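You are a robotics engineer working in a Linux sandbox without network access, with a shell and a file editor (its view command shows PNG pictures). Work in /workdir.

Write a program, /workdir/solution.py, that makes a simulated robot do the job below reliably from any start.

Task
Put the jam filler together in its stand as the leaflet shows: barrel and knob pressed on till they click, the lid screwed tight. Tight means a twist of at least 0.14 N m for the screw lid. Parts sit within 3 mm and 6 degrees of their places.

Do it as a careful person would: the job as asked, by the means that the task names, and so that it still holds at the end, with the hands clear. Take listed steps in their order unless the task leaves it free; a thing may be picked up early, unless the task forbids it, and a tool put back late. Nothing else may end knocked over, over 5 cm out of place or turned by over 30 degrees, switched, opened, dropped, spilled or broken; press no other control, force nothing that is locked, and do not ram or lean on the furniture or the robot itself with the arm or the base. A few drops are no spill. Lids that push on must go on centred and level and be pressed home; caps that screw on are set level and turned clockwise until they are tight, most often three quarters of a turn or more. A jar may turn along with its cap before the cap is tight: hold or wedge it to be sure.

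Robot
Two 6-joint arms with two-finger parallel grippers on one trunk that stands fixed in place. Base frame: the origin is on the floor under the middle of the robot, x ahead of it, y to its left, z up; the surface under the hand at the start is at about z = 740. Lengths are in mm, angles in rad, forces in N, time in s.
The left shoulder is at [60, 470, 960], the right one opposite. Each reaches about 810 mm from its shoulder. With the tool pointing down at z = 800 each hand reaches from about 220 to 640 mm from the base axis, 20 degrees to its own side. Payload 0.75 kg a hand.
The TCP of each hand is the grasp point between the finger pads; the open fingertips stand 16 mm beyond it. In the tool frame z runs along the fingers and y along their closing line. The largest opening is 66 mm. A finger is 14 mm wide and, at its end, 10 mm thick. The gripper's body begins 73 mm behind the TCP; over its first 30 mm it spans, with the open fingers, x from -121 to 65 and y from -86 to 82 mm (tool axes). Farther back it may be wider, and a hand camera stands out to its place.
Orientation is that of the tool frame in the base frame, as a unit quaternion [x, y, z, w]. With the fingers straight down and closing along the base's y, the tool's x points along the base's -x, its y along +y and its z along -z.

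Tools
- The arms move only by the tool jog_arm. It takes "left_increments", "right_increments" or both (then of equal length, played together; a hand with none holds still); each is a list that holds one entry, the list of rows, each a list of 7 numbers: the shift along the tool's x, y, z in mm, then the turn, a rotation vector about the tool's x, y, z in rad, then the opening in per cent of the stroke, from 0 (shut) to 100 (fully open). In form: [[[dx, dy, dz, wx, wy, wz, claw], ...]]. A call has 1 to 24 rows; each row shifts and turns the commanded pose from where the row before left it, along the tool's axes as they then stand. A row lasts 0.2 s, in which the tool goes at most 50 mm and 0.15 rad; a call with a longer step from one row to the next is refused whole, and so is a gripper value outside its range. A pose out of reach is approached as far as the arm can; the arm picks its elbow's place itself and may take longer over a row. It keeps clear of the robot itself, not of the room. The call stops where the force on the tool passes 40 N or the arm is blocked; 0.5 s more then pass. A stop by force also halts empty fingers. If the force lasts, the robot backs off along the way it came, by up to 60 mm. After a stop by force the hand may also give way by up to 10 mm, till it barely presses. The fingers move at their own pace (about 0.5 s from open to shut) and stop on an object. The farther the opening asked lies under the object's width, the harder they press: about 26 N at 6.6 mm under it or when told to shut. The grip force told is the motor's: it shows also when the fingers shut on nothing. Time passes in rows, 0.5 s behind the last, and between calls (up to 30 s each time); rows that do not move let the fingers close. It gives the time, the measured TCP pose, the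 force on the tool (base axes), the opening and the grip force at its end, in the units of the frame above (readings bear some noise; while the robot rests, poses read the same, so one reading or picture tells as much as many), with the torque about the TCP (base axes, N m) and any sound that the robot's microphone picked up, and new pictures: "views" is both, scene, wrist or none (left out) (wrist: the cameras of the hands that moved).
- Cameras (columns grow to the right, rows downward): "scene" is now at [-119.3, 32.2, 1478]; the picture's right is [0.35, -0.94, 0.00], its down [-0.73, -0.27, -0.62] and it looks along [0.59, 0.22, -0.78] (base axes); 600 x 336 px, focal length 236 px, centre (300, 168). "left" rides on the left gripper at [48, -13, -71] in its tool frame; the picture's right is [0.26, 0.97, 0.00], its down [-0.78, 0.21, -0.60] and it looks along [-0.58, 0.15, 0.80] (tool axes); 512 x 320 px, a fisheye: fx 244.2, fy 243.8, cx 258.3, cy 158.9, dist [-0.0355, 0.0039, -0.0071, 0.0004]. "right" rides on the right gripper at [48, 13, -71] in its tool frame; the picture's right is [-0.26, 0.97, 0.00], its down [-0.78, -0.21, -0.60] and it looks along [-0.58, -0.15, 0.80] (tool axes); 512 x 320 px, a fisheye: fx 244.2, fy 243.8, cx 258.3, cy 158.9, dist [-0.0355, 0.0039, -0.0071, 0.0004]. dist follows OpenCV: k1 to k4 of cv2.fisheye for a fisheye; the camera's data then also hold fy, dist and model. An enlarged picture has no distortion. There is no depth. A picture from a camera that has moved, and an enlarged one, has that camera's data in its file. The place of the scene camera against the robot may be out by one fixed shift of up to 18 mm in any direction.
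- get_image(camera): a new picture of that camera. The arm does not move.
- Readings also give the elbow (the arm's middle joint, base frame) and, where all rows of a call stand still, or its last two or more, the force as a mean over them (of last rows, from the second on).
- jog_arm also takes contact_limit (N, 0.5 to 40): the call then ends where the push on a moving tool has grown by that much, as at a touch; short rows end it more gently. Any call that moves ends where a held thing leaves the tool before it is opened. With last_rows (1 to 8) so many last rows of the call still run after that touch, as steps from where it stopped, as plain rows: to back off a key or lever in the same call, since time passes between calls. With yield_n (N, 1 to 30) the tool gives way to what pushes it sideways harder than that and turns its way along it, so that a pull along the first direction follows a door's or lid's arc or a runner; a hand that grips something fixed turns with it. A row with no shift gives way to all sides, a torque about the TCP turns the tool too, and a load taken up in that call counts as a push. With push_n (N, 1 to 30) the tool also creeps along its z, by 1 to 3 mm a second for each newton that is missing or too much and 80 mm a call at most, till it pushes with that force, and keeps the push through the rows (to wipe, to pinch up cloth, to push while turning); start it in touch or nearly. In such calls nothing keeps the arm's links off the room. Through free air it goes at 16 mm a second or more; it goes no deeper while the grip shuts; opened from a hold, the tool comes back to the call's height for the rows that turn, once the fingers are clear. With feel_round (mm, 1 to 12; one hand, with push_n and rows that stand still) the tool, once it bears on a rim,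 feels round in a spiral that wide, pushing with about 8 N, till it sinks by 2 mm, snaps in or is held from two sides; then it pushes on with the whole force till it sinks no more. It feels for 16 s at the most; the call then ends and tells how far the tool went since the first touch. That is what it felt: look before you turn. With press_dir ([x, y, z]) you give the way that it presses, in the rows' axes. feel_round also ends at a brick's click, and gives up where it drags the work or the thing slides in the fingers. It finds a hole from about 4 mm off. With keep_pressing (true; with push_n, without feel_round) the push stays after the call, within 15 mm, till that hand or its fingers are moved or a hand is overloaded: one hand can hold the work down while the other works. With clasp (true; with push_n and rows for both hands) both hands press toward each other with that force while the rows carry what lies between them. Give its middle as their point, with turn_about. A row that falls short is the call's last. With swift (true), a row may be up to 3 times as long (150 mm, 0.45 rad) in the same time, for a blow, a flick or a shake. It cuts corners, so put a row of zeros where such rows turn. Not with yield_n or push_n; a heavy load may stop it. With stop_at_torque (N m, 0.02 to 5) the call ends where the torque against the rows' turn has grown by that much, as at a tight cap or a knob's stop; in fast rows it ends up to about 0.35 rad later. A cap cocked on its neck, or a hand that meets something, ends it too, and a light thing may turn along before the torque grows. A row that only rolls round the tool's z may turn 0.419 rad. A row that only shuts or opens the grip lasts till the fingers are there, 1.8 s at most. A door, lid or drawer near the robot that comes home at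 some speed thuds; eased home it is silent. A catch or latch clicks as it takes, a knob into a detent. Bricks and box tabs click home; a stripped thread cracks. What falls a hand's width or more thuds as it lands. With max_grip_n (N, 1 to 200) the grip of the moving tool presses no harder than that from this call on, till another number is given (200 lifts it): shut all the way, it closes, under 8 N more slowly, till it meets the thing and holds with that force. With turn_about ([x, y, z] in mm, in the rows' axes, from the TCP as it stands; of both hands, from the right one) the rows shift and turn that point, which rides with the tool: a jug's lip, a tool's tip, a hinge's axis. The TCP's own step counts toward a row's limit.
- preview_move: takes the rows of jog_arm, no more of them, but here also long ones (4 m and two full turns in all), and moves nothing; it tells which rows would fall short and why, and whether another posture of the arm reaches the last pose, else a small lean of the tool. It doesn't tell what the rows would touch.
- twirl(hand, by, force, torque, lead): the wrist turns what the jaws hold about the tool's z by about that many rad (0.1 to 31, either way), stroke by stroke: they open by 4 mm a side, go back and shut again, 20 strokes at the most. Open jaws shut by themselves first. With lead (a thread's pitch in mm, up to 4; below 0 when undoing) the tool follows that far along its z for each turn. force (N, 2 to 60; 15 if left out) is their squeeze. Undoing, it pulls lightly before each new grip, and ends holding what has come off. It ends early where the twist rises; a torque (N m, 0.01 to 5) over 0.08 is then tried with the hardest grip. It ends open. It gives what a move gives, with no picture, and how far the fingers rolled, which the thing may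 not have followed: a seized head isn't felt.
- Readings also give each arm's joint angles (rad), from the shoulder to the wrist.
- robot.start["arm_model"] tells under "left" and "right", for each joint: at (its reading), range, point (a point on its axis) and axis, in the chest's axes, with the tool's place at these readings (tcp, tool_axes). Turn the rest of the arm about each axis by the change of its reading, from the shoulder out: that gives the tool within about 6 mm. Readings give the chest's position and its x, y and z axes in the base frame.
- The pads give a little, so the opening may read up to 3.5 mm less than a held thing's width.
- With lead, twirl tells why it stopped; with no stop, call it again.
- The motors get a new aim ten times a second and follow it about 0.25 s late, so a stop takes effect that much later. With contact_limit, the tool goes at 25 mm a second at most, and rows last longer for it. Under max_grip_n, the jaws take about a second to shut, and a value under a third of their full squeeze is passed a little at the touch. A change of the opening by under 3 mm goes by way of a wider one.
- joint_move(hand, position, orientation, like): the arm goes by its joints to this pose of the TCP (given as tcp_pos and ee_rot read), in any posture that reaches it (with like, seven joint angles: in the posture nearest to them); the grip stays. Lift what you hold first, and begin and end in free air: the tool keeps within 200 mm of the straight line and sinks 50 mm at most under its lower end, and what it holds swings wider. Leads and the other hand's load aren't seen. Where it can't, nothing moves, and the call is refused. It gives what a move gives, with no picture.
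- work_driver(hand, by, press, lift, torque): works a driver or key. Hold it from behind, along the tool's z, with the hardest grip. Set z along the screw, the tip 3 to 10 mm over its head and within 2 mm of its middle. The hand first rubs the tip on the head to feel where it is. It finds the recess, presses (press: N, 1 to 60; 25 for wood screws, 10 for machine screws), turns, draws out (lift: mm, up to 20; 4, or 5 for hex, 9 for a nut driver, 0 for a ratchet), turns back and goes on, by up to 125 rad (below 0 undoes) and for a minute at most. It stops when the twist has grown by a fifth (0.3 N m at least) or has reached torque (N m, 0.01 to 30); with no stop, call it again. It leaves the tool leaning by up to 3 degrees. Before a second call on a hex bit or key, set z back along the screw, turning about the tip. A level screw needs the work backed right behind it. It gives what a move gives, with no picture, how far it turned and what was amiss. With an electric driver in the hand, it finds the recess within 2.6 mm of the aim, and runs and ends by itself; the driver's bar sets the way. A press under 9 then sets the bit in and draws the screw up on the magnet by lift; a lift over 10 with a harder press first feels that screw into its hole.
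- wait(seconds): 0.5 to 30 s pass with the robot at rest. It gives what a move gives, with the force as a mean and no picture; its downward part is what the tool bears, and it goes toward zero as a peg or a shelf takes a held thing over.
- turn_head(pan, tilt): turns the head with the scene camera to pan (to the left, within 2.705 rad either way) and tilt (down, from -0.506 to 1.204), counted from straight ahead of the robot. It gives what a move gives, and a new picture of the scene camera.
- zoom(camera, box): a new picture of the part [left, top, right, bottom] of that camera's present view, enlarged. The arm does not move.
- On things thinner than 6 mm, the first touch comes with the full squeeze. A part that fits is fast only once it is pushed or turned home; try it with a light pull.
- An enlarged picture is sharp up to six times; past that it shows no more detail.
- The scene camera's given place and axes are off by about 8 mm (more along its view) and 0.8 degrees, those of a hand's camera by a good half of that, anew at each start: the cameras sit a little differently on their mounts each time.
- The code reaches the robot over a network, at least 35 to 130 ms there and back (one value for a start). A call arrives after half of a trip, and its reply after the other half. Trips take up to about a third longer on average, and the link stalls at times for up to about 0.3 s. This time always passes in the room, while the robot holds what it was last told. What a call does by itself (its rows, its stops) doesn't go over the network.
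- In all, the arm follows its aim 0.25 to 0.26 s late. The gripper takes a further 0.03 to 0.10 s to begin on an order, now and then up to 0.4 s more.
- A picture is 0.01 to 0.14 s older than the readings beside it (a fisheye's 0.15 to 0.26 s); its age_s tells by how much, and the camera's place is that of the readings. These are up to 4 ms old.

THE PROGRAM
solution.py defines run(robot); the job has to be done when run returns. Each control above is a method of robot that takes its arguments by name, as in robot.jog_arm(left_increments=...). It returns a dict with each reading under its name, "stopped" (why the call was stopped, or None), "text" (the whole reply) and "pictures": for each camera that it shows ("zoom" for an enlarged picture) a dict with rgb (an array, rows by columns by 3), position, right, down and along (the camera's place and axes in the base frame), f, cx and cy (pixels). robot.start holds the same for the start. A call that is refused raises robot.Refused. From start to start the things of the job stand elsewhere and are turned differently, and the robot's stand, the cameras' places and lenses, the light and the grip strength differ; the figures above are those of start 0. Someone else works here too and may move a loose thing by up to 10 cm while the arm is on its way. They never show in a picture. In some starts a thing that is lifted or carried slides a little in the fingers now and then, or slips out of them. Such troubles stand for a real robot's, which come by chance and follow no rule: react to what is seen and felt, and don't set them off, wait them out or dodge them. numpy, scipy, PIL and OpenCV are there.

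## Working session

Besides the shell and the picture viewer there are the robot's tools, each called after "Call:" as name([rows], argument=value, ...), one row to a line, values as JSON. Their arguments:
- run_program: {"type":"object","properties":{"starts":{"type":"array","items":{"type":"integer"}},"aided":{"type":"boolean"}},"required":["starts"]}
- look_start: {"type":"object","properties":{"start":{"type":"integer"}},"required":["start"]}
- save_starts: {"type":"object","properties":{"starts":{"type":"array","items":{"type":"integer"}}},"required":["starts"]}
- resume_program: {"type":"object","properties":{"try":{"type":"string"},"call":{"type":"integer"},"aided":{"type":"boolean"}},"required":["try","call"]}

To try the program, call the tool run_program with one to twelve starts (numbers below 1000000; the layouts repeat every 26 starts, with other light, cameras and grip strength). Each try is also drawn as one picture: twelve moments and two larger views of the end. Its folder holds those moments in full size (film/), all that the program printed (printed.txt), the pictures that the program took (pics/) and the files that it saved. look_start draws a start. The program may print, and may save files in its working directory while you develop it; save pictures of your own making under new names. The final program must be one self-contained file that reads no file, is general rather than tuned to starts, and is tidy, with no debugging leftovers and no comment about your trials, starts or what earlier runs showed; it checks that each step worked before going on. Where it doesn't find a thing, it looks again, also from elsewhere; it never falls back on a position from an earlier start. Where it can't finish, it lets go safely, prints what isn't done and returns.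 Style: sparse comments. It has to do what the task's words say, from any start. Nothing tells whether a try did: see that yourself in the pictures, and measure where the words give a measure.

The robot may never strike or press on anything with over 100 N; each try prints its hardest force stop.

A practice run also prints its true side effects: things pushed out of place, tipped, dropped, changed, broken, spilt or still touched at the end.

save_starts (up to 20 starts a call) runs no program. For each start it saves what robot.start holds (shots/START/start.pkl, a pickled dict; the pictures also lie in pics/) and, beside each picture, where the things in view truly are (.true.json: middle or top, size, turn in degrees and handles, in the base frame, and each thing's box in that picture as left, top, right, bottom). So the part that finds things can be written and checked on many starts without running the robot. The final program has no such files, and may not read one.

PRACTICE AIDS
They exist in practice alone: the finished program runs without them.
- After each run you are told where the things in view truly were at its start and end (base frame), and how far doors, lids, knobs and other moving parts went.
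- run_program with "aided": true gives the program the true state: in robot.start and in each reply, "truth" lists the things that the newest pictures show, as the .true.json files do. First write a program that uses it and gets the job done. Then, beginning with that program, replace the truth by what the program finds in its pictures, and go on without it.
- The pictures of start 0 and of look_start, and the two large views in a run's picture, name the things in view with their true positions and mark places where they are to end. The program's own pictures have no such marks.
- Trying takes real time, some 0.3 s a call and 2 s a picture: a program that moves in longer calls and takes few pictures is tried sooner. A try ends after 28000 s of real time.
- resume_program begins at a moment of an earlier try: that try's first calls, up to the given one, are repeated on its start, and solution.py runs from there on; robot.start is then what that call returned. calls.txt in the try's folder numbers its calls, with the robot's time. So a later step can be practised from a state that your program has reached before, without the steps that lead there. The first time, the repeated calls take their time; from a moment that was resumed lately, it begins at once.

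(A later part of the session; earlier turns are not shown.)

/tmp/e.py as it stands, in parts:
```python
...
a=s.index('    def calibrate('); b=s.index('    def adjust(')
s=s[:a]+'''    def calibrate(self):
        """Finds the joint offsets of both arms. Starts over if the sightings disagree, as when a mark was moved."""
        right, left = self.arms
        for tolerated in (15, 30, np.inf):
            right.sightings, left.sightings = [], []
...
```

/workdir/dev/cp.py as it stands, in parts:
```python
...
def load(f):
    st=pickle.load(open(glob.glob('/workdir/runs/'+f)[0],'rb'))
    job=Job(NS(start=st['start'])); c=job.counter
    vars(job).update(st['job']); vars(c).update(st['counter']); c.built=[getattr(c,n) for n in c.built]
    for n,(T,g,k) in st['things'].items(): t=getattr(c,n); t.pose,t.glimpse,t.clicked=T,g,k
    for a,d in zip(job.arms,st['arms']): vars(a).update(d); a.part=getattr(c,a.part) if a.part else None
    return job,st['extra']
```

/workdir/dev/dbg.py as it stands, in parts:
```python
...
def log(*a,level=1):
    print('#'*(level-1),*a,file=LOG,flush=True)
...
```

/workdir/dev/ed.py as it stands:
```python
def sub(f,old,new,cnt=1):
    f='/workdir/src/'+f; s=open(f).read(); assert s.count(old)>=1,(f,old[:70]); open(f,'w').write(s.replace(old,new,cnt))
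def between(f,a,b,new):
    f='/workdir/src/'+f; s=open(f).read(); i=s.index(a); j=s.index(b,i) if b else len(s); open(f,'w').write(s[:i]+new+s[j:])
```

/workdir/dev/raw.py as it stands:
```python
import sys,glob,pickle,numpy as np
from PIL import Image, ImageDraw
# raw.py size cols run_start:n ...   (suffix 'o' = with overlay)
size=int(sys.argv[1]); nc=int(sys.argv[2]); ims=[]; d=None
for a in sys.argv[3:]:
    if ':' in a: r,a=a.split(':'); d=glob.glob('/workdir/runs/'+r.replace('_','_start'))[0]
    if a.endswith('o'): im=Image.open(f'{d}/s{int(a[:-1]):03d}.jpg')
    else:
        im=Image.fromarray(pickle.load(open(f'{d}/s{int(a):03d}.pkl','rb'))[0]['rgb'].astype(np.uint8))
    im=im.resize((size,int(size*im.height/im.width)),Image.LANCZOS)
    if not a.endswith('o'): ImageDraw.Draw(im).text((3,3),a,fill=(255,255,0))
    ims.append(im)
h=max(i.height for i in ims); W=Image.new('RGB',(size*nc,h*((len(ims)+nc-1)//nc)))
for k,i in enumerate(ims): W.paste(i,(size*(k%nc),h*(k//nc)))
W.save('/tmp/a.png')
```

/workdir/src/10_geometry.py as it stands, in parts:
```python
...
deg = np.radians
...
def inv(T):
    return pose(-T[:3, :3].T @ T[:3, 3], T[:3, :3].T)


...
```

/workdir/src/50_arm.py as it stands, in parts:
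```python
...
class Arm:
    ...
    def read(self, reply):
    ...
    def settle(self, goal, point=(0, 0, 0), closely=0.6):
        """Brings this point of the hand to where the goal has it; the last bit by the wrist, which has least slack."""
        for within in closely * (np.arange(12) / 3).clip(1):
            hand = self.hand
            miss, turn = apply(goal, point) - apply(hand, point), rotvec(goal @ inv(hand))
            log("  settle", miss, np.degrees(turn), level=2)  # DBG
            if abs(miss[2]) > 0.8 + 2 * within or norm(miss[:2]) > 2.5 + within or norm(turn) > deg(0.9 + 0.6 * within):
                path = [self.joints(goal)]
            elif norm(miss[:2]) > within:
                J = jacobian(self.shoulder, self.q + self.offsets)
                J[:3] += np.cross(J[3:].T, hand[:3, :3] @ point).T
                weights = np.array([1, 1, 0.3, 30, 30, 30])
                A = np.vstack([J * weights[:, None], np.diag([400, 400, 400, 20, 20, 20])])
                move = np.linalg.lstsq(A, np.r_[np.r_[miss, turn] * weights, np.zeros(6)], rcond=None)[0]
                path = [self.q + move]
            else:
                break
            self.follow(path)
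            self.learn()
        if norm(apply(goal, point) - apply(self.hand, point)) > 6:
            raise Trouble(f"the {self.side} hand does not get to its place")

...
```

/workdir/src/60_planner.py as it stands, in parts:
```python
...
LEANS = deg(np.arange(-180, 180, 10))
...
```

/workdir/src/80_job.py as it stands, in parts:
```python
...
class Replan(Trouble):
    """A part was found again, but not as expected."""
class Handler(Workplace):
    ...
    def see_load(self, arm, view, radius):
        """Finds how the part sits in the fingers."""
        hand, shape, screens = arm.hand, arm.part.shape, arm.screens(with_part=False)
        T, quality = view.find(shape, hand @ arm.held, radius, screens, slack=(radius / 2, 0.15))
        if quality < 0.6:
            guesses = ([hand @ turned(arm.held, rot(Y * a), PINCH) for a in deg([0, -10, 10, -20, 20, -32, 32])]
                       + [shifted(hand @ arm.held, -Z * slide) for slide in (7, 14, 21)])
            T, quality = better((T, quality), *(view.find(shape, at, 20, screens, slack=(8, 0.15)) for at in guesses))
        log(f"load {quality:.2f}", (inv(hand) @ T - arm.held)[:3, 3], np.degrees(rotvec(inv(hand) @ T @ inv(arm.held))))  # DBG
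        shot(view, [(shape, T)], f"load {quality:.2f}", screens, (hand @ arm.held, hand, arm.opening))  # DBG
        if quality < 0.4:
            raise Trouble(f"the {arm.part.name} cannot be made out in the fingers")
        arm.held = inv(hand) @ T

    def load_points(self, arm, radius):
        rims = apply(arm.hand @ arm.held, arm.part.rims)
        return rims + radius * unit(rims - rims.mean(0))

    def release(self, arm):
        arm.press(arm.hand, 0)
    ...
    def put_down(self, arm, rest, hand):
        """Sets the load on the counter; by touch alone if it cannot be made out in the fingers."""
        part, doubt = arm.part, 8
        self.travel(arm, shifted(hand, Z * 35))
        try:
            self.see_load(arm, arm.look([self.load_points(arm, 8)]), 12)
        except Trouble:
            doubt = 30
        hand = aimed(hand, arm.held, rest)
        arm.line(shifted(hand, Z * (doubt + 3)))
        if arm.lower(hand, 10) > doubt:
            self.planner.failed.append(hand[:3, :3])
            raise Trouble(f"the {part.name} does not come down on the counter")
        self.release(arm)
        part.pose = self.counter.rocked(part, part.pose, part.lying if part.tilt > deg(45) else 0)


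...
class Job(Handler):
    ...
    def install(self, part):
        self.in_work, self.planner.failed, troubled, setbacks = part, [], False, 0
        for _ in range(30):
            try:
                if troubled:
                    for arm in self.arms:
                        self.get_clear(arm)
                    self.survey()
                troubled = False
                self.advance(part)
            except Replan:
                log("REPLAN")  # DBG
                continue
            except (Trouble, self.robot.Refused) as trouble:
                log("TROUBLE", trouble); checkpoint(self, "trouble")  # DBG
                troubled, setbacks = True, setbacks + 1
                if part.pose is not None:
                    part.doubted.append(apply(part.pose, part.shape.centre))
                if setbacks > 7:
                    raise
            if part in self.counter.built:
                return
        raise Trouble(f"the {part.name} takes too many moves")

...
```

Call:
run_program(starts=[152,153,154,155,156,157,158,159,160,161,162,163])

```text
start 152: the program ran to its end; ended at 905 s after 708 calls; force stops 2, the hardest at 52 N; side effects: none; picture: runs/040_start152/film.png
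truly, at the start (base frame, mm): filler stand middle [551.0, -173.0, 782.0], turned 12.0 degrees; long nozzle middle [379.0, 118.0, 781.0], turned -55.0 degrees; piston middle [462.0, 433.0, 752.0], turned 4.0 degrees; stop collar middle [563.0, 114.0, 755.0], turned -135.0 degrees; barrel middle [629.0, 373.0, 763.0], turned 133.0 degrees; screw lid middle [352.0, 312.0, 751.0], turned -90.0 degrees; knob middle [499.0, 17.0, 751.0], turned -20.0 degrees; drying board middle [490.0, 200.0, 777.0], turned -90.0 degrees
truly, at the end (base frame, mm): filler stand middle [551.0, -173.0, 782.0], turned 12.0 degrees; long nozzle middle [554.0, -185.0, 804.0], turned 107.0 degrees; piston middle [555.0, -185.0, 901.0], turned 20.0 degrees; stop collar middle [554.0, -185.0, 931.0], turned 14.0 degrees; barrel middle [554.0, -185.0, 875.0], turned 23.0 degrees; screw lid middle [554.0, -185.0, 914.0], turned 104.0 degrees; knob middle [555.0, -185.0, 959.0], turned -35.0 degrees
The jam filler is put together.

start 153: the program ran to its end; ended at 728 s after 605 calls; force stops 0; side effects: none; picture: runs/040_start153/film.png
truly, at the start (base frame, mm): filler stand middle [375.0, -180.0, 782.0], turned -81.0 degrees; long nozzle middle [554.0, -24.0, 781.0], turned 4.0 degrees; piston middle [597.0, 175.0, 796.0], turned -141.0 degrees; stop collar middle [293.0, 330.0, 746.0], turned -174.0 degrees; barrel middle [465.0, 119.0, 789.0], turned -155.0 degrees; screw lid middle [389.0, 312.0, 760.0], turned 126.0 degrees; knob middle [476.0, 197.0, 760.0], turned -3.0 degrees; drying board middle [440.0, 200.0, 777.0], turned -90.0 degrees
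truly, at the end (base frame, mm): filler stand middle [375.0, -180.0, 782.0], turned -81.0 degrees; long nozzle middle [362.0, -183.0, 804.0], turned 79.0 degrees; piston middle [362.0, -183.0, 901.0], turned 157.0 degrees; stop collar middle [361.0, -183.0, 931.0], turned -114.0 degrees; barrel middle [362.0, -183.0, 875.0], turned 143.0 degrees; screw lid middle [362.0, -183.0, 914.0], turned 59.0 degrees; knob middle [362.0, -183.0, 959.0], turned -44.0 degrees
The jam filler is put together.

start 154: the program ran to its end; ended at 845 s after 632 calls; force stops 0; side effects: none; picture: runs/040_start154/film.png
truly, at the start (base frame, mm): filler stand middle [431.0, -155.0, 782.0], turned 130.0 degrees; long nozzle middle [390.0, 315.0, 790.0], turned 44.0 degrees; piston middle [312.0, 93.0, 796.0], turned -112.0 degrees; stop collar middle [488.0, 362.0, 746.0], turned -156.0 degrees; barrel middle [434.0, 205.0, 789.0], turned -152.0 degrees; screw lid middle [389.0, 107.0, 760.0], turned -132.0 degrees; knob middle [494.0, -2.0, 751.0], turned -25.0 degrees; drying board middle [440.0, 200.0, 777.0], turned -90.0 degrees
truly, at the end (base frame, mm): filler stand middle [431.0, -155.0, 782.0], turned 130.0 degrees; long nozzle middle [439.0, -147.0, 804.0], turned -165.0 degrees; piston middle [439.0, -147.0, 901.0], turned -158.0 degrees; stop collar middle [439.0, -147.0, 931.0], turned -161.0 degrees; barrel middle [439.0, -147.0, 875.0], turned 168.0 degrees; screw lid middle [439.0, -147.0, 914.0], turned -146.0 degrees; knob middle [439.0, -147.0, 959.0], turned -20.0 degrees
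The jam filler is put together.

start 155: the program ran to its end; ended at 854 s after 694 calls; force stops 0; side effects: none; picture: runs/040_start155/film.png
truly, at the start (base frame, mm): filler stand middle [527.0, -149.0, 782.0], turned 103.0 degrees; long nozzle middle [564.0, 134.0, 790.0], turned 108.0 degrees; piston middle [356.0, 315.0, 796.0], turned 123.0 degrees; stop collar middle [464.0, 254.0, 755.0], turned -107.0 degrees; barrel middle [530.0, 333.0, 780.0], turned -63.0 degrees; screw lid middle [377.0, 169.0, 756.0], turned -79.0 degrees; knob middle [488.0, 52.0, 760.0], turned 110.0 degrees; drying board middle [490.0, 150.0, 777.0], turned -90.0 degrees
truly, at the end (base frame, mm): filler stand middle [527.0, -149.0, 782.0], turned 103.0 degrees; long nozzle middle [539.0, -145.0, 804.0], turned 123.0 degrees; piston middle [539.0, -145.0, 901.0], turned 33.0 degrees; stop collar middle [539.0, -145.0, 931.0], turned -176.0 degrees; barrel middle [539.0, -145.0, 875.0], turned 169.0 degrees; screw lid middle [539.0, -145.0, 914.0], turned -27.0 degrees; knob middle [539.0, -145.0, 959.0], turned 96.0 degrees
The jam filler is put together.

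start 156: the program ran to its end; ended at 781 s after 647 calls; force stops 0; side effects: none; picture: runs/040_start156/film.png
truly, at the start (base frame, mm): filler stand middle [434.0, -158.0, 782.0], turned -121.0 degrees; long nozzle middle [534.0, 315.0, 781.0], turned 104.0 degrees; piston middle [477.0, -25.0, 796.0], turned 44.0 degrees; stop collar middle [600.0, 58.0, 751.0], turned -106.0 degrees; barrel middle [338.0, 176.0, 763.0], turned 79.0 degrees; screw lid middle [389.0, 319.0, 751.0], turned 1.0 degrees; knob middle [353.0, 69.0, 751.0], turned 69.0 degrees; drying board middle [501.0, 160.0, 777.0], turned -93.0 degrees
truly, at the end (base frame, mm): filler stand middle [434.0, -158.0, 782.0], turned -121.0 degrees; long nozzle middle [423.0, -152.0, 804.0], turned 163.0 degrees; piston middle [423.0, -152.0, 902.0], turned 25.0 degrees; stop collar middle [423.0, -152.0, 931.0], turned -155.0 degrees; barrel middle [423.0, -152.0, 875.0], turned -155.0 degrees; screw lid middle [423.0, -152.0, 914.0], turned 19.0 degrees; knob middle [423.0, -152.0, 959.0], turned 53.0 degrees
The jam filler is put together.

start 157: the program ran to its end; ended at 776 s after 623 calls; force stops 0; side effects: none; picture: runs/040_start157/film.png
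truly, at the start (base frame, mm): filler stand middle [498.0, -99.0, 782.0], turned -91.0 degrees; long nozzle middle [531.0, 422.0, 781.0], turned 64.0 degrees; piston middle [409.0, 314.0, 805.0], turned -121.0 degrees; stop collar middle [374.0, 452.0, 746.0], turned 4.0 degrees; barrel middle [418.0, 155.0, 789.0], turned 10.0 degrees; screw lid middle [309.0, 190.0, 751.0], turned 38.0 degrees; knob middle [554.0, 77.0, 751.0], turned -31.0 degrees; drying board middle [440.0, 250.0, 777.0], turned -90.0 degrees
truly, at the end (base frame, mm): filler stand middle [498.0, -99.0, 782.0], turned -91.0 degrees; long nozzle middle [486.0, -100.0, 804.0], turned 92.0 degrees; piston middle [485.0, -100.0, 902.0], turned 161.0 degrees; stop collar middle [486.0, -100.0, 931.0], turned -66.0 degrees; barrel middle [486.0, -100.0, 875.0], turned -42.0 degrees; screw lid middle [486.0, -100.0, 914.0], turned -62.0 degrees; knob middle [486.0, -100.0, 959.0], turned -108.0 degrees
The jam filler is put together.

start 158: the program ran to its end; ended at 931 s after 353 calls; force stops 0; side effects: none; picture: runs/040_start158/film.png
truly, at the start (base frame, mm): filler stand middle [344.0, 18.0, 782.0], turned -162.0 degrees; long nozzle middle [561.0, 303.0, 781.0], turned 37.0 degrees; piston middle [317.0, 232.0, 796.0], turned -161.0 degrees; stop collar middle [556.0, -51.0, 746.0], turned -162.0 degrees; barrel middle [558.0, 28.0, 780.0], turned 56.0 degrees; screw lid middle [306.0, 156.0, 751.0], turned -63.0 degrees; knob middle [526.0, 195.0, 760.0], turned 173.0 degrees; drying board middle [440.0, 250.0, 777.0], turned -90.0 degrees; filler leaflet middle [722.0, 106.0, 873.0], turned -91.0 degrees
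truly, at the end (base frame, mm): filler stand middle [344.0, 18.0, 782.0], turned -162.0 degrees; long nozzle middle [643.0, 362.0, 780.0], turned -105.0 degrees; piston middle [317.0, 232.0, 796.0], turned -161.0 degrees; stop collar middle [556.0, -51.0, 746.0], turned -162.0 degrees; barrel middle [558.0, 28.0, 780.0], turned 56.0 degrees; screw lid middle [306.0, 156.0, 751.0], turned -63.0 degrees; knob middle [526.0, 195.0, 760.0], turned 173.0 degrees
Stopped, as the nozzle is not where it was. Not fitted: nozzle, barrel, piston, lid, collar, knob.

start 159: the program ran to its end; ended at 760 s after 559 calls; force stops 0; side effects: none; picture: runs/040_start159/film.png
truly, at the start (base frame, mm): filler stand middle [369.0, -191.0, 782.0], turned 169.0 degrees; long nozzle middle [314.0, 339.0, 781.0], turned 113.0 degrees; piston middle [395.0, 273.0, 805.0], turned 102.0 degrees; stop collar middle [453.0, 434.0, 754.0], turned -29.0 degrees; barrel middle [505.0, 20.0, 780.0], turned 25.0 degrees; screw lid middle [350.0, 118.0, 751.0], turned -93.0 degrees; knob middle [520.0, 108.0, 751.0], turned -161.0 degrees; drying board middle [440.0, 300.0, 777.0], turned -90.0 degrees
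truly, at the end (base frame, mm): filler stand middle [369.0, -191.0, 782.0], turned 169.0 degrees; long nozzle middle [372.0, -180.0, 804.0], turned -70.0 degrees; piston middle [372.0, -181.0, 902.0], turned 37.0 degrees; stop collar middle [372.0, -180.0, 931.0], turned 155.0 degrees; barrel middle [372.0, -180.0, 875.0], turned -30.0 degrees; screw lid middle [372.0, -180.0, 914.0], turned -151.0 degrees; knob middle [372.0, -180.0, 959.0], turned 166.0 degrees; drying board middle [440.0, 300.0, 777.0], turned -90.0 degrees
The jam filler is put together.

start 160: the program ran to its end; ended at 749 s after 599 calls; force stops 0; side effects: none; picture: runs/040_start160/film.png
truly, at the start (base frame, mm): filler stand middle [491.0, -142.0, 782.0], turned -17.0 degrees; long nozzle middle [658.0, 75.0, 781.0], turned -42.0 degrees; piston middle [346.0, 312.0, 744.0], turned 118.0 degrees; stop collar middle [557.0, 357.0, 746.0], turned 151.0 degrees; barrel middle [408.0, 130.0, 780.0], turned -111.0 degrees; screw lid middle [524.0, 47.0, 756.0], turned -93.0 degrees; knob middle [436.0, 45.0, 751.0], turned 90.0 degrees; drying board middle [540.0, 200.0, 777.0], turned -90.0 degrees
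truly, at the end (base frame, mm): filler stand middle [491.0, -142.0, 782.0], turned -17.0 degrees; long nozzle middle [486.0, -154.0, 804.0], turned -71.0 degrees; piston middle [486.0, -154.0, 901.0], turned 92.0 degrees; stop collar middle [486.0, -154.0, 931.0], turned 13.0 degrees; barrel middle [486.0, -154.0, 875.0], turned 171.0 degrees; screw lid middle [486.0, -154.0, 914.0], turned -112.0 degrees; knob middle [486.0, -154.0, 959.0], turned 72.0 degrees
The jam filler is put together.

start 161: the program ran to its end; ended at 735 s after 608 calls; force stops 0; side effects: none; picture: runs/040_start161/film.png
truly, at the start (base frame, mm): filler stand middle [522.0, -222.0, 782.0], turned -113.0 degrees; long nozzle middle [496.0, 152.0, 790.0], turned 34.0 degrees; piston middle [593.0, 177.0, 796.0], turned 144.0 degrees; stop collar middle [538.0, 2.0, 746.0], turned -146.0 degrees; barrel middle [436.0, 385.0, 780.0], turned -16.0 degrees; screw lid middle [312.0, 216.0, 751.0], turned 32.0 degrees; knob middle [375.0, 129.0, 760.0], turned 140.0 degrees; drying board middle [440.0, 200.0, 777.0], turned -90.0 degrees
truly, at the end (base frame, mm): filler stand middle [522.0, -222.0, 782.0], turned -113.0 degrees; long nozzle middle [510.0, -217.0, 804.0], turned -53.0 degrees; piston middle [510.0, -218.0, 901.0], turned 58.0 degrees; stop collar middle [511.0, -218.0, 931.0], turned -162.0 degrees; barrel middle [510.0, -217.0, 875.0], turned -87.0 degrees; screw lid middle [510.0, -217.0, 914.0], turned -15.0 degrees; knob middle [510.0, -218.0, 959.0], turned 109.0 degrees
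The jam filler is put together.

start 162: the program ran to its end; ended at 675 s after 549 calls; force stops 0; side effects: none; picture: runs/040_start162/film.png
truly, at the start (base frame, mm): filler stand middle [418.0, -115.0, 782.0], turned -152.0 degrees; long nozzle middle [310.0, 131.0, 781.0], turned 8.0 degrees; piston middle [519.0, 110.0, 805.0], turned -105.0 degrees; stop collar middle [445.0, 150.0, 755.0], turned 65.0 degrees; barrel middle [471.0, 239.0, 789.0], turned -142.0 degrees; screw lid middle [449.0, 343.0, 757.0], turned 68.0 degrees; knob middle [335.0, 42.0, 751.0], turned -37.0 degrees; drying board middle [440.0, 200.0, 777.0], turned -90.0 degrees
truly, at the end (base frame, mm): filler stand middle [418.0, -115.0, 782.0], turned -152.0 degrees; long nozzle middle [411.0, -105.0, 804.0], turned 0.0 degrees; piston middle [411.0, -105.0, 901.0], turned -145.0 degrees; stop collar middle [411.0, -105.0, 931.0], turned 31.0 degrees; barrel middle [411.0, -105.0, 875.0], turned -148.0 degrees; screw lid middle [411.0, -105.0, 914.0], turned 28.0 degrees; knob middle [411.0, -105.0, 959.0], turned -47.0 degrees
The jam filler is put together.

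start 163: the program ran to its end; ended at 714 s after 587 calls; force stops 0; side effects: none; picture: runs/040_start163/film.png
truly, at the start (base frame, mm): filler stand middle [382.0, -123.0, 782.0], turned -71.0 degrees; long nozzle middle [490.0, 231.0, 790.0], turned 30.0 degrees; piston middle [342.0, 41.0, 796.0], turned -85.0 degrees; stop collar middle [466.0, 399.0, 746.0], turned -19.0 degrees; barrel middle [603.0, 155.0, 763.0], turned -87.0 degrees; screw lid middle [299.0, 156.0, 751.0], turned 92.0 degrees; knob middle [525.0, 78.0, 760.0], turned -97.0 degrees; drying board middle [440.0, 200.0, 777.0], turned -90.0 degrees
truly, at the end (base frame, mm): filler stand middle [382.0, -123.0, 782.0], turned -71.0 degrees; long nozzle middle [370.0, -128.0, 804.0], turned 33.0 degrees; piston middle [370.0, -128.0, 901.0], turned -113.0 degrees; stop collar middle [370.0, -128.0, 931.0], turned -33.0 degrees; barrel middle [370.0, -128.0, 875.0], turned -124.0 degrees; screw lid middle [370.0, -128.0, 914.0], turned 79.0 degrees; knob middle [370.0, -128.0, 959.0], turned -162.0 degrees
The jam filler is put together.
```

```bash
cd /workdir; python3 dev/summ.py 040 | grep -v "^040" | sed 's/ | /\n/g' | grep -c . ; for f in runs/040*/log.txt; do echo "$f: $(grep -h 'TROUBLE\|REPLAN\|SEEK' $f | cut -c1-70 | tr '\n' ';')"; done; grep -v "^#" runs/040_start158/log.txt | grep "nozzle\|TROUBLE\|SEEK\|sight" | cut -c1-170 | head -70
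```

```text
146
runs/040_start152/log.txt:  TROUBLE the left arm was stopped (stopped in row 1 (left hand): the f; TROUBLE the collar is not properly between the fingers; TROUBLE the right arm was stopped (stopped in row 7 (right hand): the; TROUBLE the collar is not properly between the fingers;
runs/040_start153/log.txt: 
runs/040_start154/log.txt:  TROUBLE the nozzle is not where it was; SEEK nozzle right [344. -18. 760.]; TROUBLE the right arm was stopped (stopped (right hand): the held thi; TROUBLE the collar is not properly between the fingers;
runs/040_start155/log.txt:  TROUBLE the barrel is not where it was;
runs/040_start156/log.txt: 
runs/040_start157/log.txt:  TROUBLE the lid is not where it was;
runs/040_start158/log.txt:  TROUBLE the nozzle is not where it was; TROUBLE the nozzle is not where it was; SEEK nozzle left [640. 374. 760.]; SEEK nozzle left [590. 368. 760.]; SEEK nozzle left [690. 386. 760.]; SEEK nozzle left [620. 328. 760.]; SEEK nozzle right [407.8  -8.1 760. ]; SEEK nozzle left [ 350. -330.  740.]; SEEK nozzle right [350. -90. 740.]; SEEK nozzle left [350. 150. 740.]; SEEK nozzle right [350. 390. 740.]; SEEK nozzle right [ 560. -330.  740.]; SEEK nozzle right [560. -90. 740.]; SEEK nozzle left [560. 150. 740.]; SEEK nozzle left [560. 390. 740.]; TROUBLE the nozzle is not to be seen; TROUBLE the nozzle is not where it was; SEEK nozzle left [640. 374. 760.]; SEEK nozzle left [590. 370. 760.]; SEEK nozzle left [698. 390. 760.]; SEEK nozzle left [618. 328. 760.]; SEEK nozzle right [407.8  -8.1 760. ]; SEEK nozzle left [ 350. -330.  740.]; SEEK nozzle right [350. -90. 740.]; SEEK nozzle left [350. 150. 740.]; SEEK nozzle right [350. 390. 740.]; SEEK nozzle right [ 560. -330.  740.]; SEEK nozzle right [560. -90. 740.]; SEEK nozzle left [560. 150.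 740.]; SEEK nozzle left [560. 390. 740.]; TROUBLE the nozzle is not where it was; TROUBLE the nozzle is not where it was; SEEK nozzle left [640. 374. 760.]; SEEK nozzle left [590. 368. 760.]; SEEK nozzle left [690. 386. 760.]; SEEK nozzle left [620. 328. 760.]; SEEK nozzle right [407.8  -8.1 760. ]; SEEK nozzle left [ 350. -330.  740.]; SEEK nozzle right [350. -90. 740.]; SEEK nozzle left [350. 150. 740.]; SEEK nozzle right [350. 390. 740.]; SEEK nozzle right [ 560. -330.  740.]; SEEK nozzle right [560. -90. 740.]; SEEK nozzle left [560. 150. 740.]; SEEK nozzle left [560. 390. 740.]; TROUBLE the nozzle is not to be seen; TROUBLE the nozzle is not where it was;
runs/040_start159/log.txt:  TROUBLE the nozzle is not where it was;
runs/040_start160/log.txt:  TROUBLE the collar is not where it was;
runs/040_start161/log.txt: 
runs/040_start162/log.txt: 
runs/040_start163/log.txt: 
 survey nozzle 0.74 (array([570.3, 321.6, 781. ]), 0)
 plan nozzle: left grip 0 lean 20 cost 0.1+3.0+0.0 None
 sight first 0.17
 sight nozzle 0.17 [ 25.9 -29.4  23.7] tilt 0.7 hover 23.6
 TROUBLE the nozzle is not where it was
 survey nozzle 0.54 (array([604.5,  34.7, 782.7]), 174)
 plan nozzle: left grip 1 lean 150 cost 25.2+3.4+12.3 (array([482. ,  41.3, 775.8]), array([ 0. , -1. , -0.1]))
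 sight first 0.27
 sight nozzle 0.27 [ 36.7 -18.6  -6.5] tilt 163.3 hover -8.1
 TROUBLE the nozzle is not where it was
 survey nozzle 0.39 None
 SEEK nozzle left [640. 374. 760.]
 survey nozzle 0.28 None
 SEEK nozzle left [590. 368. 760.]
 survey nozzle 0.31 None
 SEEK nozzle left [690. 386. 760.]
 survey nozzle 0.27 None
 SEEK nozzle left [620. 328. 760.]
 survey nozzle 0.25 None
 SEEK nozzle right [407.8  -8.1 760. ]
 survey nozzle 0.31 None
 SEEK nozzle left [ 350. -330.  740.]
 survey nozzle 0.37 None
 SEEK nozzle right [350. -90. 740.]
 survey nozzle 0.29 None
 SEEK nozzle left [350. 150. 740.]
 survey nozzle 0.45 None
 SEEK nozzle right [350. 390. 740.]
 survey nozzle 0.39 None
 SEEK nozzle right [ 560. -330.  740.]
 survey nozzle 0.25 None
 SEEK nozzle right [560. -90. 740.]
 survey nozzle 0.29 None
 SEEK nozzle left [560. 150. 740.]
 survey nozzle 0.32 None
 SEEK nozzle left [560. 390. 740.]
 survey nozzle 0.40 None
 TROUBLE the nozzle is not to be seen
 survey nozzle 0.54 (array([604.5,  34.7, 782.7]), 174)
 plan nozzle: left grip 1 lean 150 cost 27.6+3.4+12.3 (array([482. ,  41.3, 775.8]), array([ 0. , -1. , -0.1]))
 sight first 0.28
 sight nozzle 0.28 [ 37.9 -19.2 -10.1] tilt 163.2 hover -11.7
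 TROUBLE the nozzle is not where it was
 survey nozzle 0.40 None
 SEEK nozzle left [640. 374. 760.]
 survey nozzle 0.27 None
 SEEK nozzle left [590. 370. 760.]
 survey nozzle 0.29 None
 SEEK nozzle left [698. 390. 760.]
 survey nozzle 0.28 None
 SEEK nozzle left [618. 328. 760.]
 survey nozzle 0.22 None
 SEEK nozzle right [407.8  -8.1 760. ]
 survey nozzle 0.30 None
 SEEK nozzle left [ 350. -330.  740.]
 survey nozzle 0.39 None
 SEEK nozzle right [350. -90. 740.]
 survey nozzle 0.53 (array([610.7, 368.9, 761.6]), 62)
 SEEK nozzle left [350. 150. 740.]
 survey nozzle 0.49 None
 SEEK nozzle right [350. 390. 740.]
 survey nozzle 0.41 None
 SEEK nozzle right [ 560. -330.  740.]
 survey nozzle 0.27 None
 SEEK nozzle right [560. -90. 740.]
 survey nozzle 0.34 None
 SEEK nozzle left [560. 150. 740.]
 survey nozzle 0.27 None
 SEEK nozzle left [560. 390. 740.]
 survey nozzle 0.39 None
```

```bash
cd /workdir; grep -n -A45 "TROUBLE" runs/040_start158/log.txt | grep "\[s\|nozzle" | head -24 | cut -c1-120; python3 - <<'E'
import pickle,numpy as np,cv2,glob
ims=[]
L=[(f,pickle.load(open(f,'rb'))) for f in sorted(glob.glob('/workdir/runs/040_start158/s0*.pkl'))[:24]]
sv=[p for f,p in L if p[3]=='survey'][1][0]['rgb']
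sk=[p[0]['rgb'] for f,p in L if p[3]=='seek'][:2]
im=np.hstack([cv2.resize(sv[0:400,300:900],(900,600),interpolation=cv2.INTER_CUBIC)]+[cv2.resize(s,(450,450)).repeat(1,0)[:450] if False else np.vstack([cv2.resize(s,(450,450)),np.zeros((150,450,3),np.uint8)]) for s in sk])
cv2.imwrite('/tmp/a.png',im[...,::-1]); print([(f[-8:],p[3]) for f,p in L[12:]])
E
```

```text
47: TROUBLE the nozzle is not where it was
85- survey nozzle 0.54 (array([604.5,  34.7, 782.7]), 174)
106: TROUBLE the nozzle is not where it was
149- survey nozzle 0.39 None
207: TROUBLE the nozzle is not to be seen
250- survey nozzle 0.54 (array([604.5,  34.7, 782.7]), 174)
273: TROUBLE the nozzle is not where it was
311- survey nozzle 0.40 None
371: TROUBLE the nozzle is not where it was
414- survey nozzle 0.54 (array([604.5,  34.7, 782.7]), 174)
437: TROUBLE the nozzle is not where it was
480- survey nozzle 0.39 None
538: TROUBLE the nozzle is not to be seen
581- survey nozzle 0.54 (array([604.5,  34.7, 782.7]), 174)
604: TROUBLE the nozzle is not where it was
624-<run_path>.Trouble: the nozzle is not where it was
[('s013.pkl', 'calibrate 0.76'), ('s014.pkl', 'sight 0.17'), ('s015.pkl', 'survey'), ('s016.pkl', 'sight 0.27'), ('s017.pkl', 'survey'), ('s018.pkl', 'seek'), ('s019.pkl', 'seek'), ('s020.pkl', 'seek'), ('s021.pkl', 'seek'), ('s022.pkl', 'seek'), ('s023.pkl', 'seek'), ('s024.pkl', 'seek')]
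```

View /tmp/a.png

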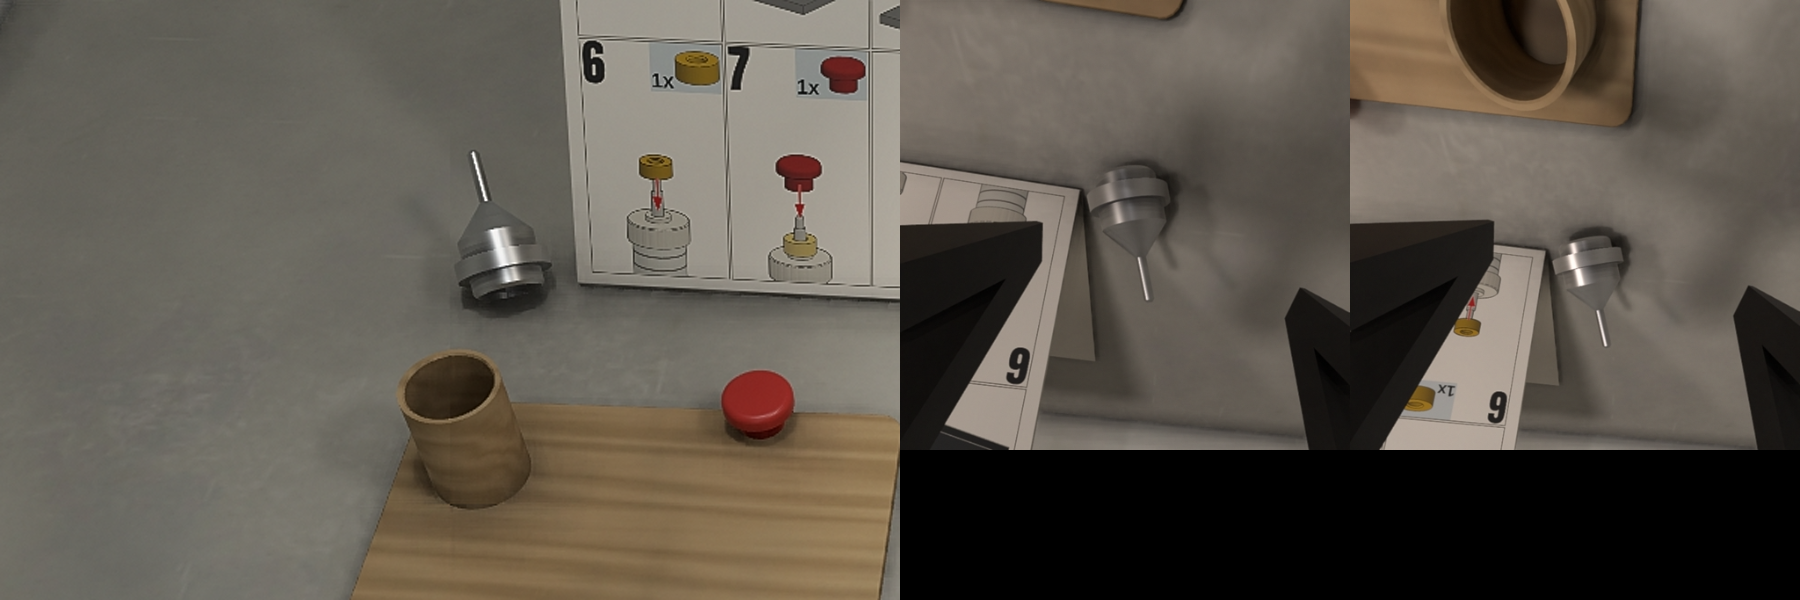

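```bash
cd /workdir; grep -v "change\|settle" runs/040_start152/log.txt | grep -v "survey [bskpln]" | grep -B9 -A1 "TROUBLE" | cut -c1-190; echo ======; grep -v "change\|settle" runs/040_start154/log.txt | grep -v "survey [bskpl]" | grep -B7 -A3 "TROUBLE" | cut -c1-190
```

```text
 assembly 0.68 [-0.1 -0.1 -0.4] tilt 0.6
#    [s35]
 inspect barrel 0.74 [0.1 0.  0.4] tilt 0.3
#    [s36]
 plan piston: left grip 0 lean 70 cost 1.4+2.1+4.9 (array([350.,  72., 740.]), array([0., 0., 1.]))
 sight piston 0.81 [ 4.   0.4 -0.4] tilt 98.6 hover -0.3
#    [s37]
 sight piston 0.75 [-0.1 -0.4 -0.8] tilt 98.7 hover -1.0
#    [s38]
 TROUBLE the left arm was stopped (stopped in row 1 (left hand): the force on the tool passed its limit at 40 N (the readings are from after the stop); the commanded pose is now the measured
 checkpoint trouble 218
--
   press 0 0.0 [ 0.4 -0.6] [-2.2  3.5  1.5] 0.09 -0.01 
 checkpoint collar 558
 plan collar: right grip 0 lean 20 cost 0.2+1.9+0.0 None
 sight collar 0.88 [ 9.5 -0.7  0.4] tilt 0.2 hover 0.4
#    [s73]
 sight collar 0.87 [-0.  -0.5  0.1] tilt 0.2 hover 0.5
#    [s74]
 gripped 26.8 force 33.0
 HEARD thud
 TROUBLE the collar is not properly between the fingers
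 checkpoint trouble 573
--
   tight route -4.087944030761719
 sight collar 0.96 [-0.5 -0.6  1.3] tilt 0.6 hover 1.3
#    [s76]
 sight collar 0.93 [0.  0.4 0.3] tilt 0.3 hover 1.7
#    [s77]
 gripped 26.9 force 32.7
   tight route -11.98902068383787
 load 0.91 [-3.5  0.1 -3.2] [ -1.  -42.4  -1.5]
#    [s78]
 TROUBLE the right arm was stopped (stopped in row 7 (right hand): the force on the tool passed its limit at 52 N (the readings are from after the stop); the commanded pose is now the measur
 checkpoint trouble 603
 HEARD thud
 TROUBLE the collar is not properly between the fingers
 checkpoint trouble 606
======
   lowered to 0.6 [ 1.  -1.6] [-1.   1.3  8. ]
   press 0 0.1 [-0.  -0.1] [-2.4  3.7  0.5] 1.50 -0.01 
 checkpoint nozzle 87
 plan nozzle: right grip 0 lean 40 cost 2.0+3.8+0.0 None
 sight first 0.09
 sight nozzle 0.09 [-26.5  36.4 -15.4] tilt 62.0 hover -29.0
#    [s17]
 TROUBLE the nozzle is not where it was
 checkpoint trouble 94
 survey collar 0.78 (array([490.9, 357. , 746.2]), 1)
 survey nozzle 0.45 None
--
 checkpoint nozzle 143
 plan nozzle: right grip 0 lean 40 cost 3.6+3.8+0.0 None
 sight nozzle 0.73 [ 0.7 -0.2 -1.3] tilt 69.6 hover -1.3
#    [s23]
 sight nozzle 0.72 [-0.5 -0.2  0.1] tilt 69.3 hover -1.4
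#    [s24]
 gripped 50.3 force 33.0
 TROUBLE the right arm was stopped (stopped (right hand): the held thing left the tool; the commanded pose is now the measured one)
 checkpoint trouble 157
 survey collar 0.78 (array([490.9, 357. , 746.2]), 1)
 survey nozzle 0.73 (array([468. ,  -9.3, 757.1]), 70)
--
 plan collar: left grip 0 lean 10 cost 0.1+0.2+5.0 (array([350., -12., 740.]), array([0., 0., 1.]))
 sight collar 0.92 [ 1.9  0.9 -0.6] tilt 1.0 hover -0.7
#    [s70]
 sight collar 0.86 [ 0.   0.8 -0.1] tilt 0.7 hover -0.7
#    [s71]
 gripped 26.6 force 32.9
 HEARD thud
 TROUBLE the collar is not properly between the fingers
 checkpoint trouble 536
 survey collar 0.81 (array([443.2,   9.7, 746.1]), 0)
   on the stand? 0.21 [ 418.3 -138.7  938.6]
```

```bash
cd /workdir; grep -v "change" runs/040_start152/log.txt | grep -v "survey [bskpln]" | grep -A22 "checkpoint trouble 573" | cut -c1-170;  grep -B8 "checkpoint trouble 218" runs/040_start152/log.txt | cut -c1-120; sed -n 214,219p runs/040_start152/calls.txt; python3 dev/raw.py 450 4 040_152:37o 38o 77o 78o
```

```text
 checkpoint trouble 573
 survey collar 0.86 (array([ 522.8, -186.5,  758.5]), 0)
   on the stand? 0.20 [ 535.1 -176.   940.6]
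#    [s75]
 plan collar: right grip 1 lean -40 cost 4.5+18.8+5.2 (array([386., -96., 740.]), array([0., 0., 1.]))
   tight route -4.087944030761719
 sight collar 0.96 [-0.5 -0.6  1.3] tilt 0.6 hover 1.3
#    [s76]
#   settle [ 1.3  0.5 -0.5] [ 0.1 -0.2 -0. ]
 sight collar 0.93 [0.  0.4 0.3] tilt 0.3 hover 1.7
#    [s77]
#   settle [0.4 0.6 0.5] [-0.2 -0.2  0. ]
 gripped 26.9 force 32.7
   tight route -11.98902068383787
 load 0.91 [-3.5  0.1 -3.2] [ -1.  -42.4  -1.5]
#    [s78]
 TROUBLE the right arm was stopped (stopped in row 7 (right hand): the force on the tool passed its limit at 52 N (the readings are from after the stop); the commanded po
 checkpoint trouble 603
 HEARD thud
 TROUBLE the collar is not properly between the fingers
 checkpoint trouble 606
 survey collar 0.82 (array([ 400.5, -119.7,  746.1]), 0)
   on the stand? 0.21 [ 534.4 -182.7  942. ]
 sight piston 0.81 [ 4.   0.4 -0.4] tilt 98.6 hover -0.3
#    [s37]
#   settle [ 1.2 -1.3  0.6] [ 0.1  0.1 -0.1]
#   settle [ 0.6 -0.2  1. ] [ 0.1  0.  -0.2]
 sight piston 0.75 [-0.1 -0.4 -0.8] tilt 98.7 hover -1.0
#    [s38]
#   settle [-0.7  0.  -2.1] [0.2 0.3 0.3]
 TROUBLE the left arm was stopped (stopped in row 1 (left hand): the force on the tool passed its limit at 40 N (the rea
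 checkpoint trouble 218
214 304.9 s jog_arm
215 306.0 s wait
216 306.1 s zoom
217 307.5 s jog_arm
218 308.4 s jog_arm
219 310.1 s wait
```

View /tmp/a.png

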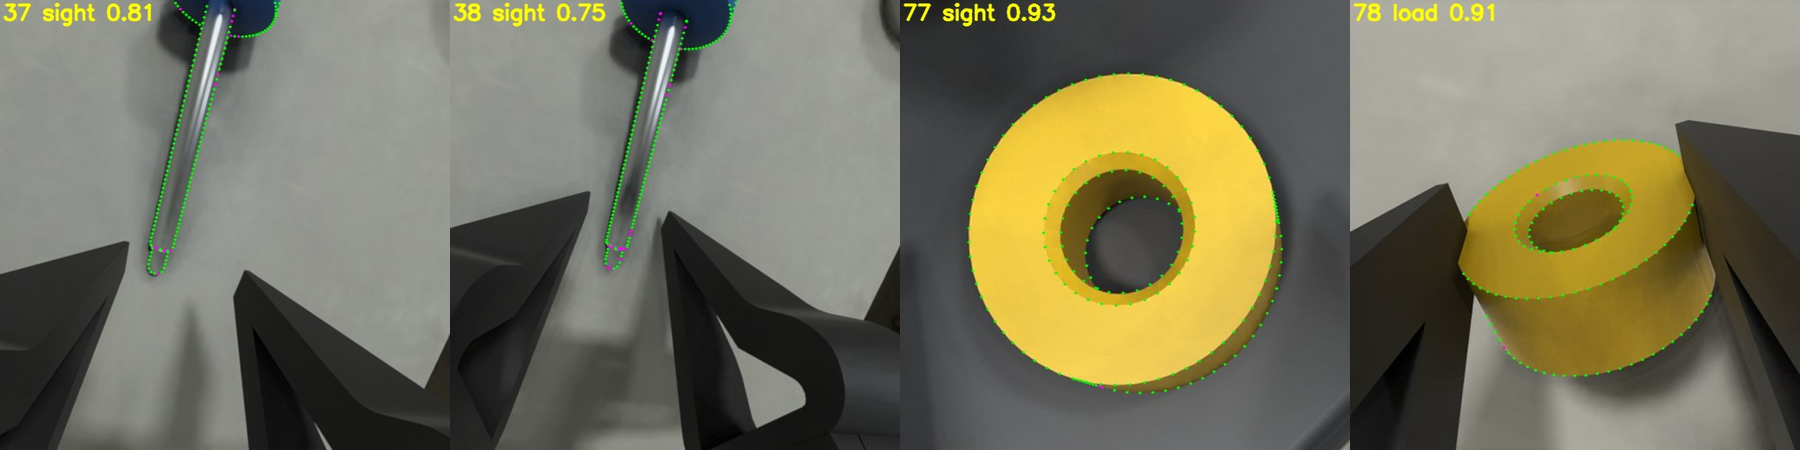

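```bash
cd /workdir; grep -h "^ load" runs/03[4-9]*/log.txt runs/04*/log.txt | python3 -c "
import sys,re,numpy as np
V=np.array([np.array(re.findall(r'\[([^\]]*)\]',l)[1].split(),float) for l in sys.stdin])
print(len(V)); 
for k in range(3): print(np.sort(abs(V[:,k]))[-25:])"
cat > /tmp/e.py <<'E'
exec(open('/workdir/dev/ed.py').read())
sub('80_job.py','''        arm.held = inv(hand) @ T

''','''        arm.held = inv(hand) @ T
        likeness = np.cos(LEANS - np.arctan2(-arm.held[0, 2], -arm.held[2, 2]))
        if likeness[arm.grasp[1]] < np.cos(deg(16)):
            arm.grasp = arm.grasp[0], likeness.argmax()
            raise Replan(f"the {arm.part.name} has turned in the fingers")

''')
sub('80_job.py','''        except Trouble:
            doubt = 30
''','''        except Replan:
            raise
        except Trouble:
            doubt = 30
''')
sub('80_job.py','''            except Replan:
                log("REPLAN")  # DBG
''','''            except Replan:
                log("REPLAN", sys.exc_info()[1])  # DBG
''')
sub('50_arm.py','''            if abs(miss[2]) > 0.8 + 2 * within''','''            if self.force[2] > 8 and miss[2] < 0:
                break
            if abs(miss[2]) > 0.8 + 2 * within''')
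E
python3 /tmp/e.py; grep -h "^#   lower" runs/03[6-9]*/log.txt runs/04*/log.txt | python3 -c "
import sys,re,numpy as np
R=[(float(l.split()[2]),float(l.split()[3]),float(re.findall(r'\[([^\]]*)\]',l)[1].split()[2])) for l in sys.stdin]
R=np.array(R); f=R[R[:,1]>12,2]; print(len(f),np.percentile(f,[1,50,95,99,99.7]),np.sort(f)[-12:])"
```

```text
989
[0.8 0.9 0.9 0.9 0.9 0.9 0.9 0.9 0.9 0.9 0.9 1.  1.  1.1 1.1 1.1 1.1 1.2
 1.3 1.3 1.3 1.4 1.6 1.8 4.1]
[ 2.3  2.3  2.3  2.4  2.4  2.5  2.5  2.5  2.6  2.6  2.7  3.1  3.1  3.3
  3.3  3.4  3.4  3.4  3.6  3.7  4.1  4.7  8.1 25.7 42.4]
[0.8 0.9 0.9 0.9 0.9 1.  1.  1.  1.1 1.1 1.1 1.1 1.1 1.2 1.3 1.3 1.4 1.4
 1.5 1.5 1.5 1.5 1.6 1.6 1.7]
1436 [-1.765  1.3    2.5    2.9    3.3  ] [3.1 3.1 3.2 3.2 3.3 3.3 3.3 3.3 3.7 5.2 7.9 9.7]
```

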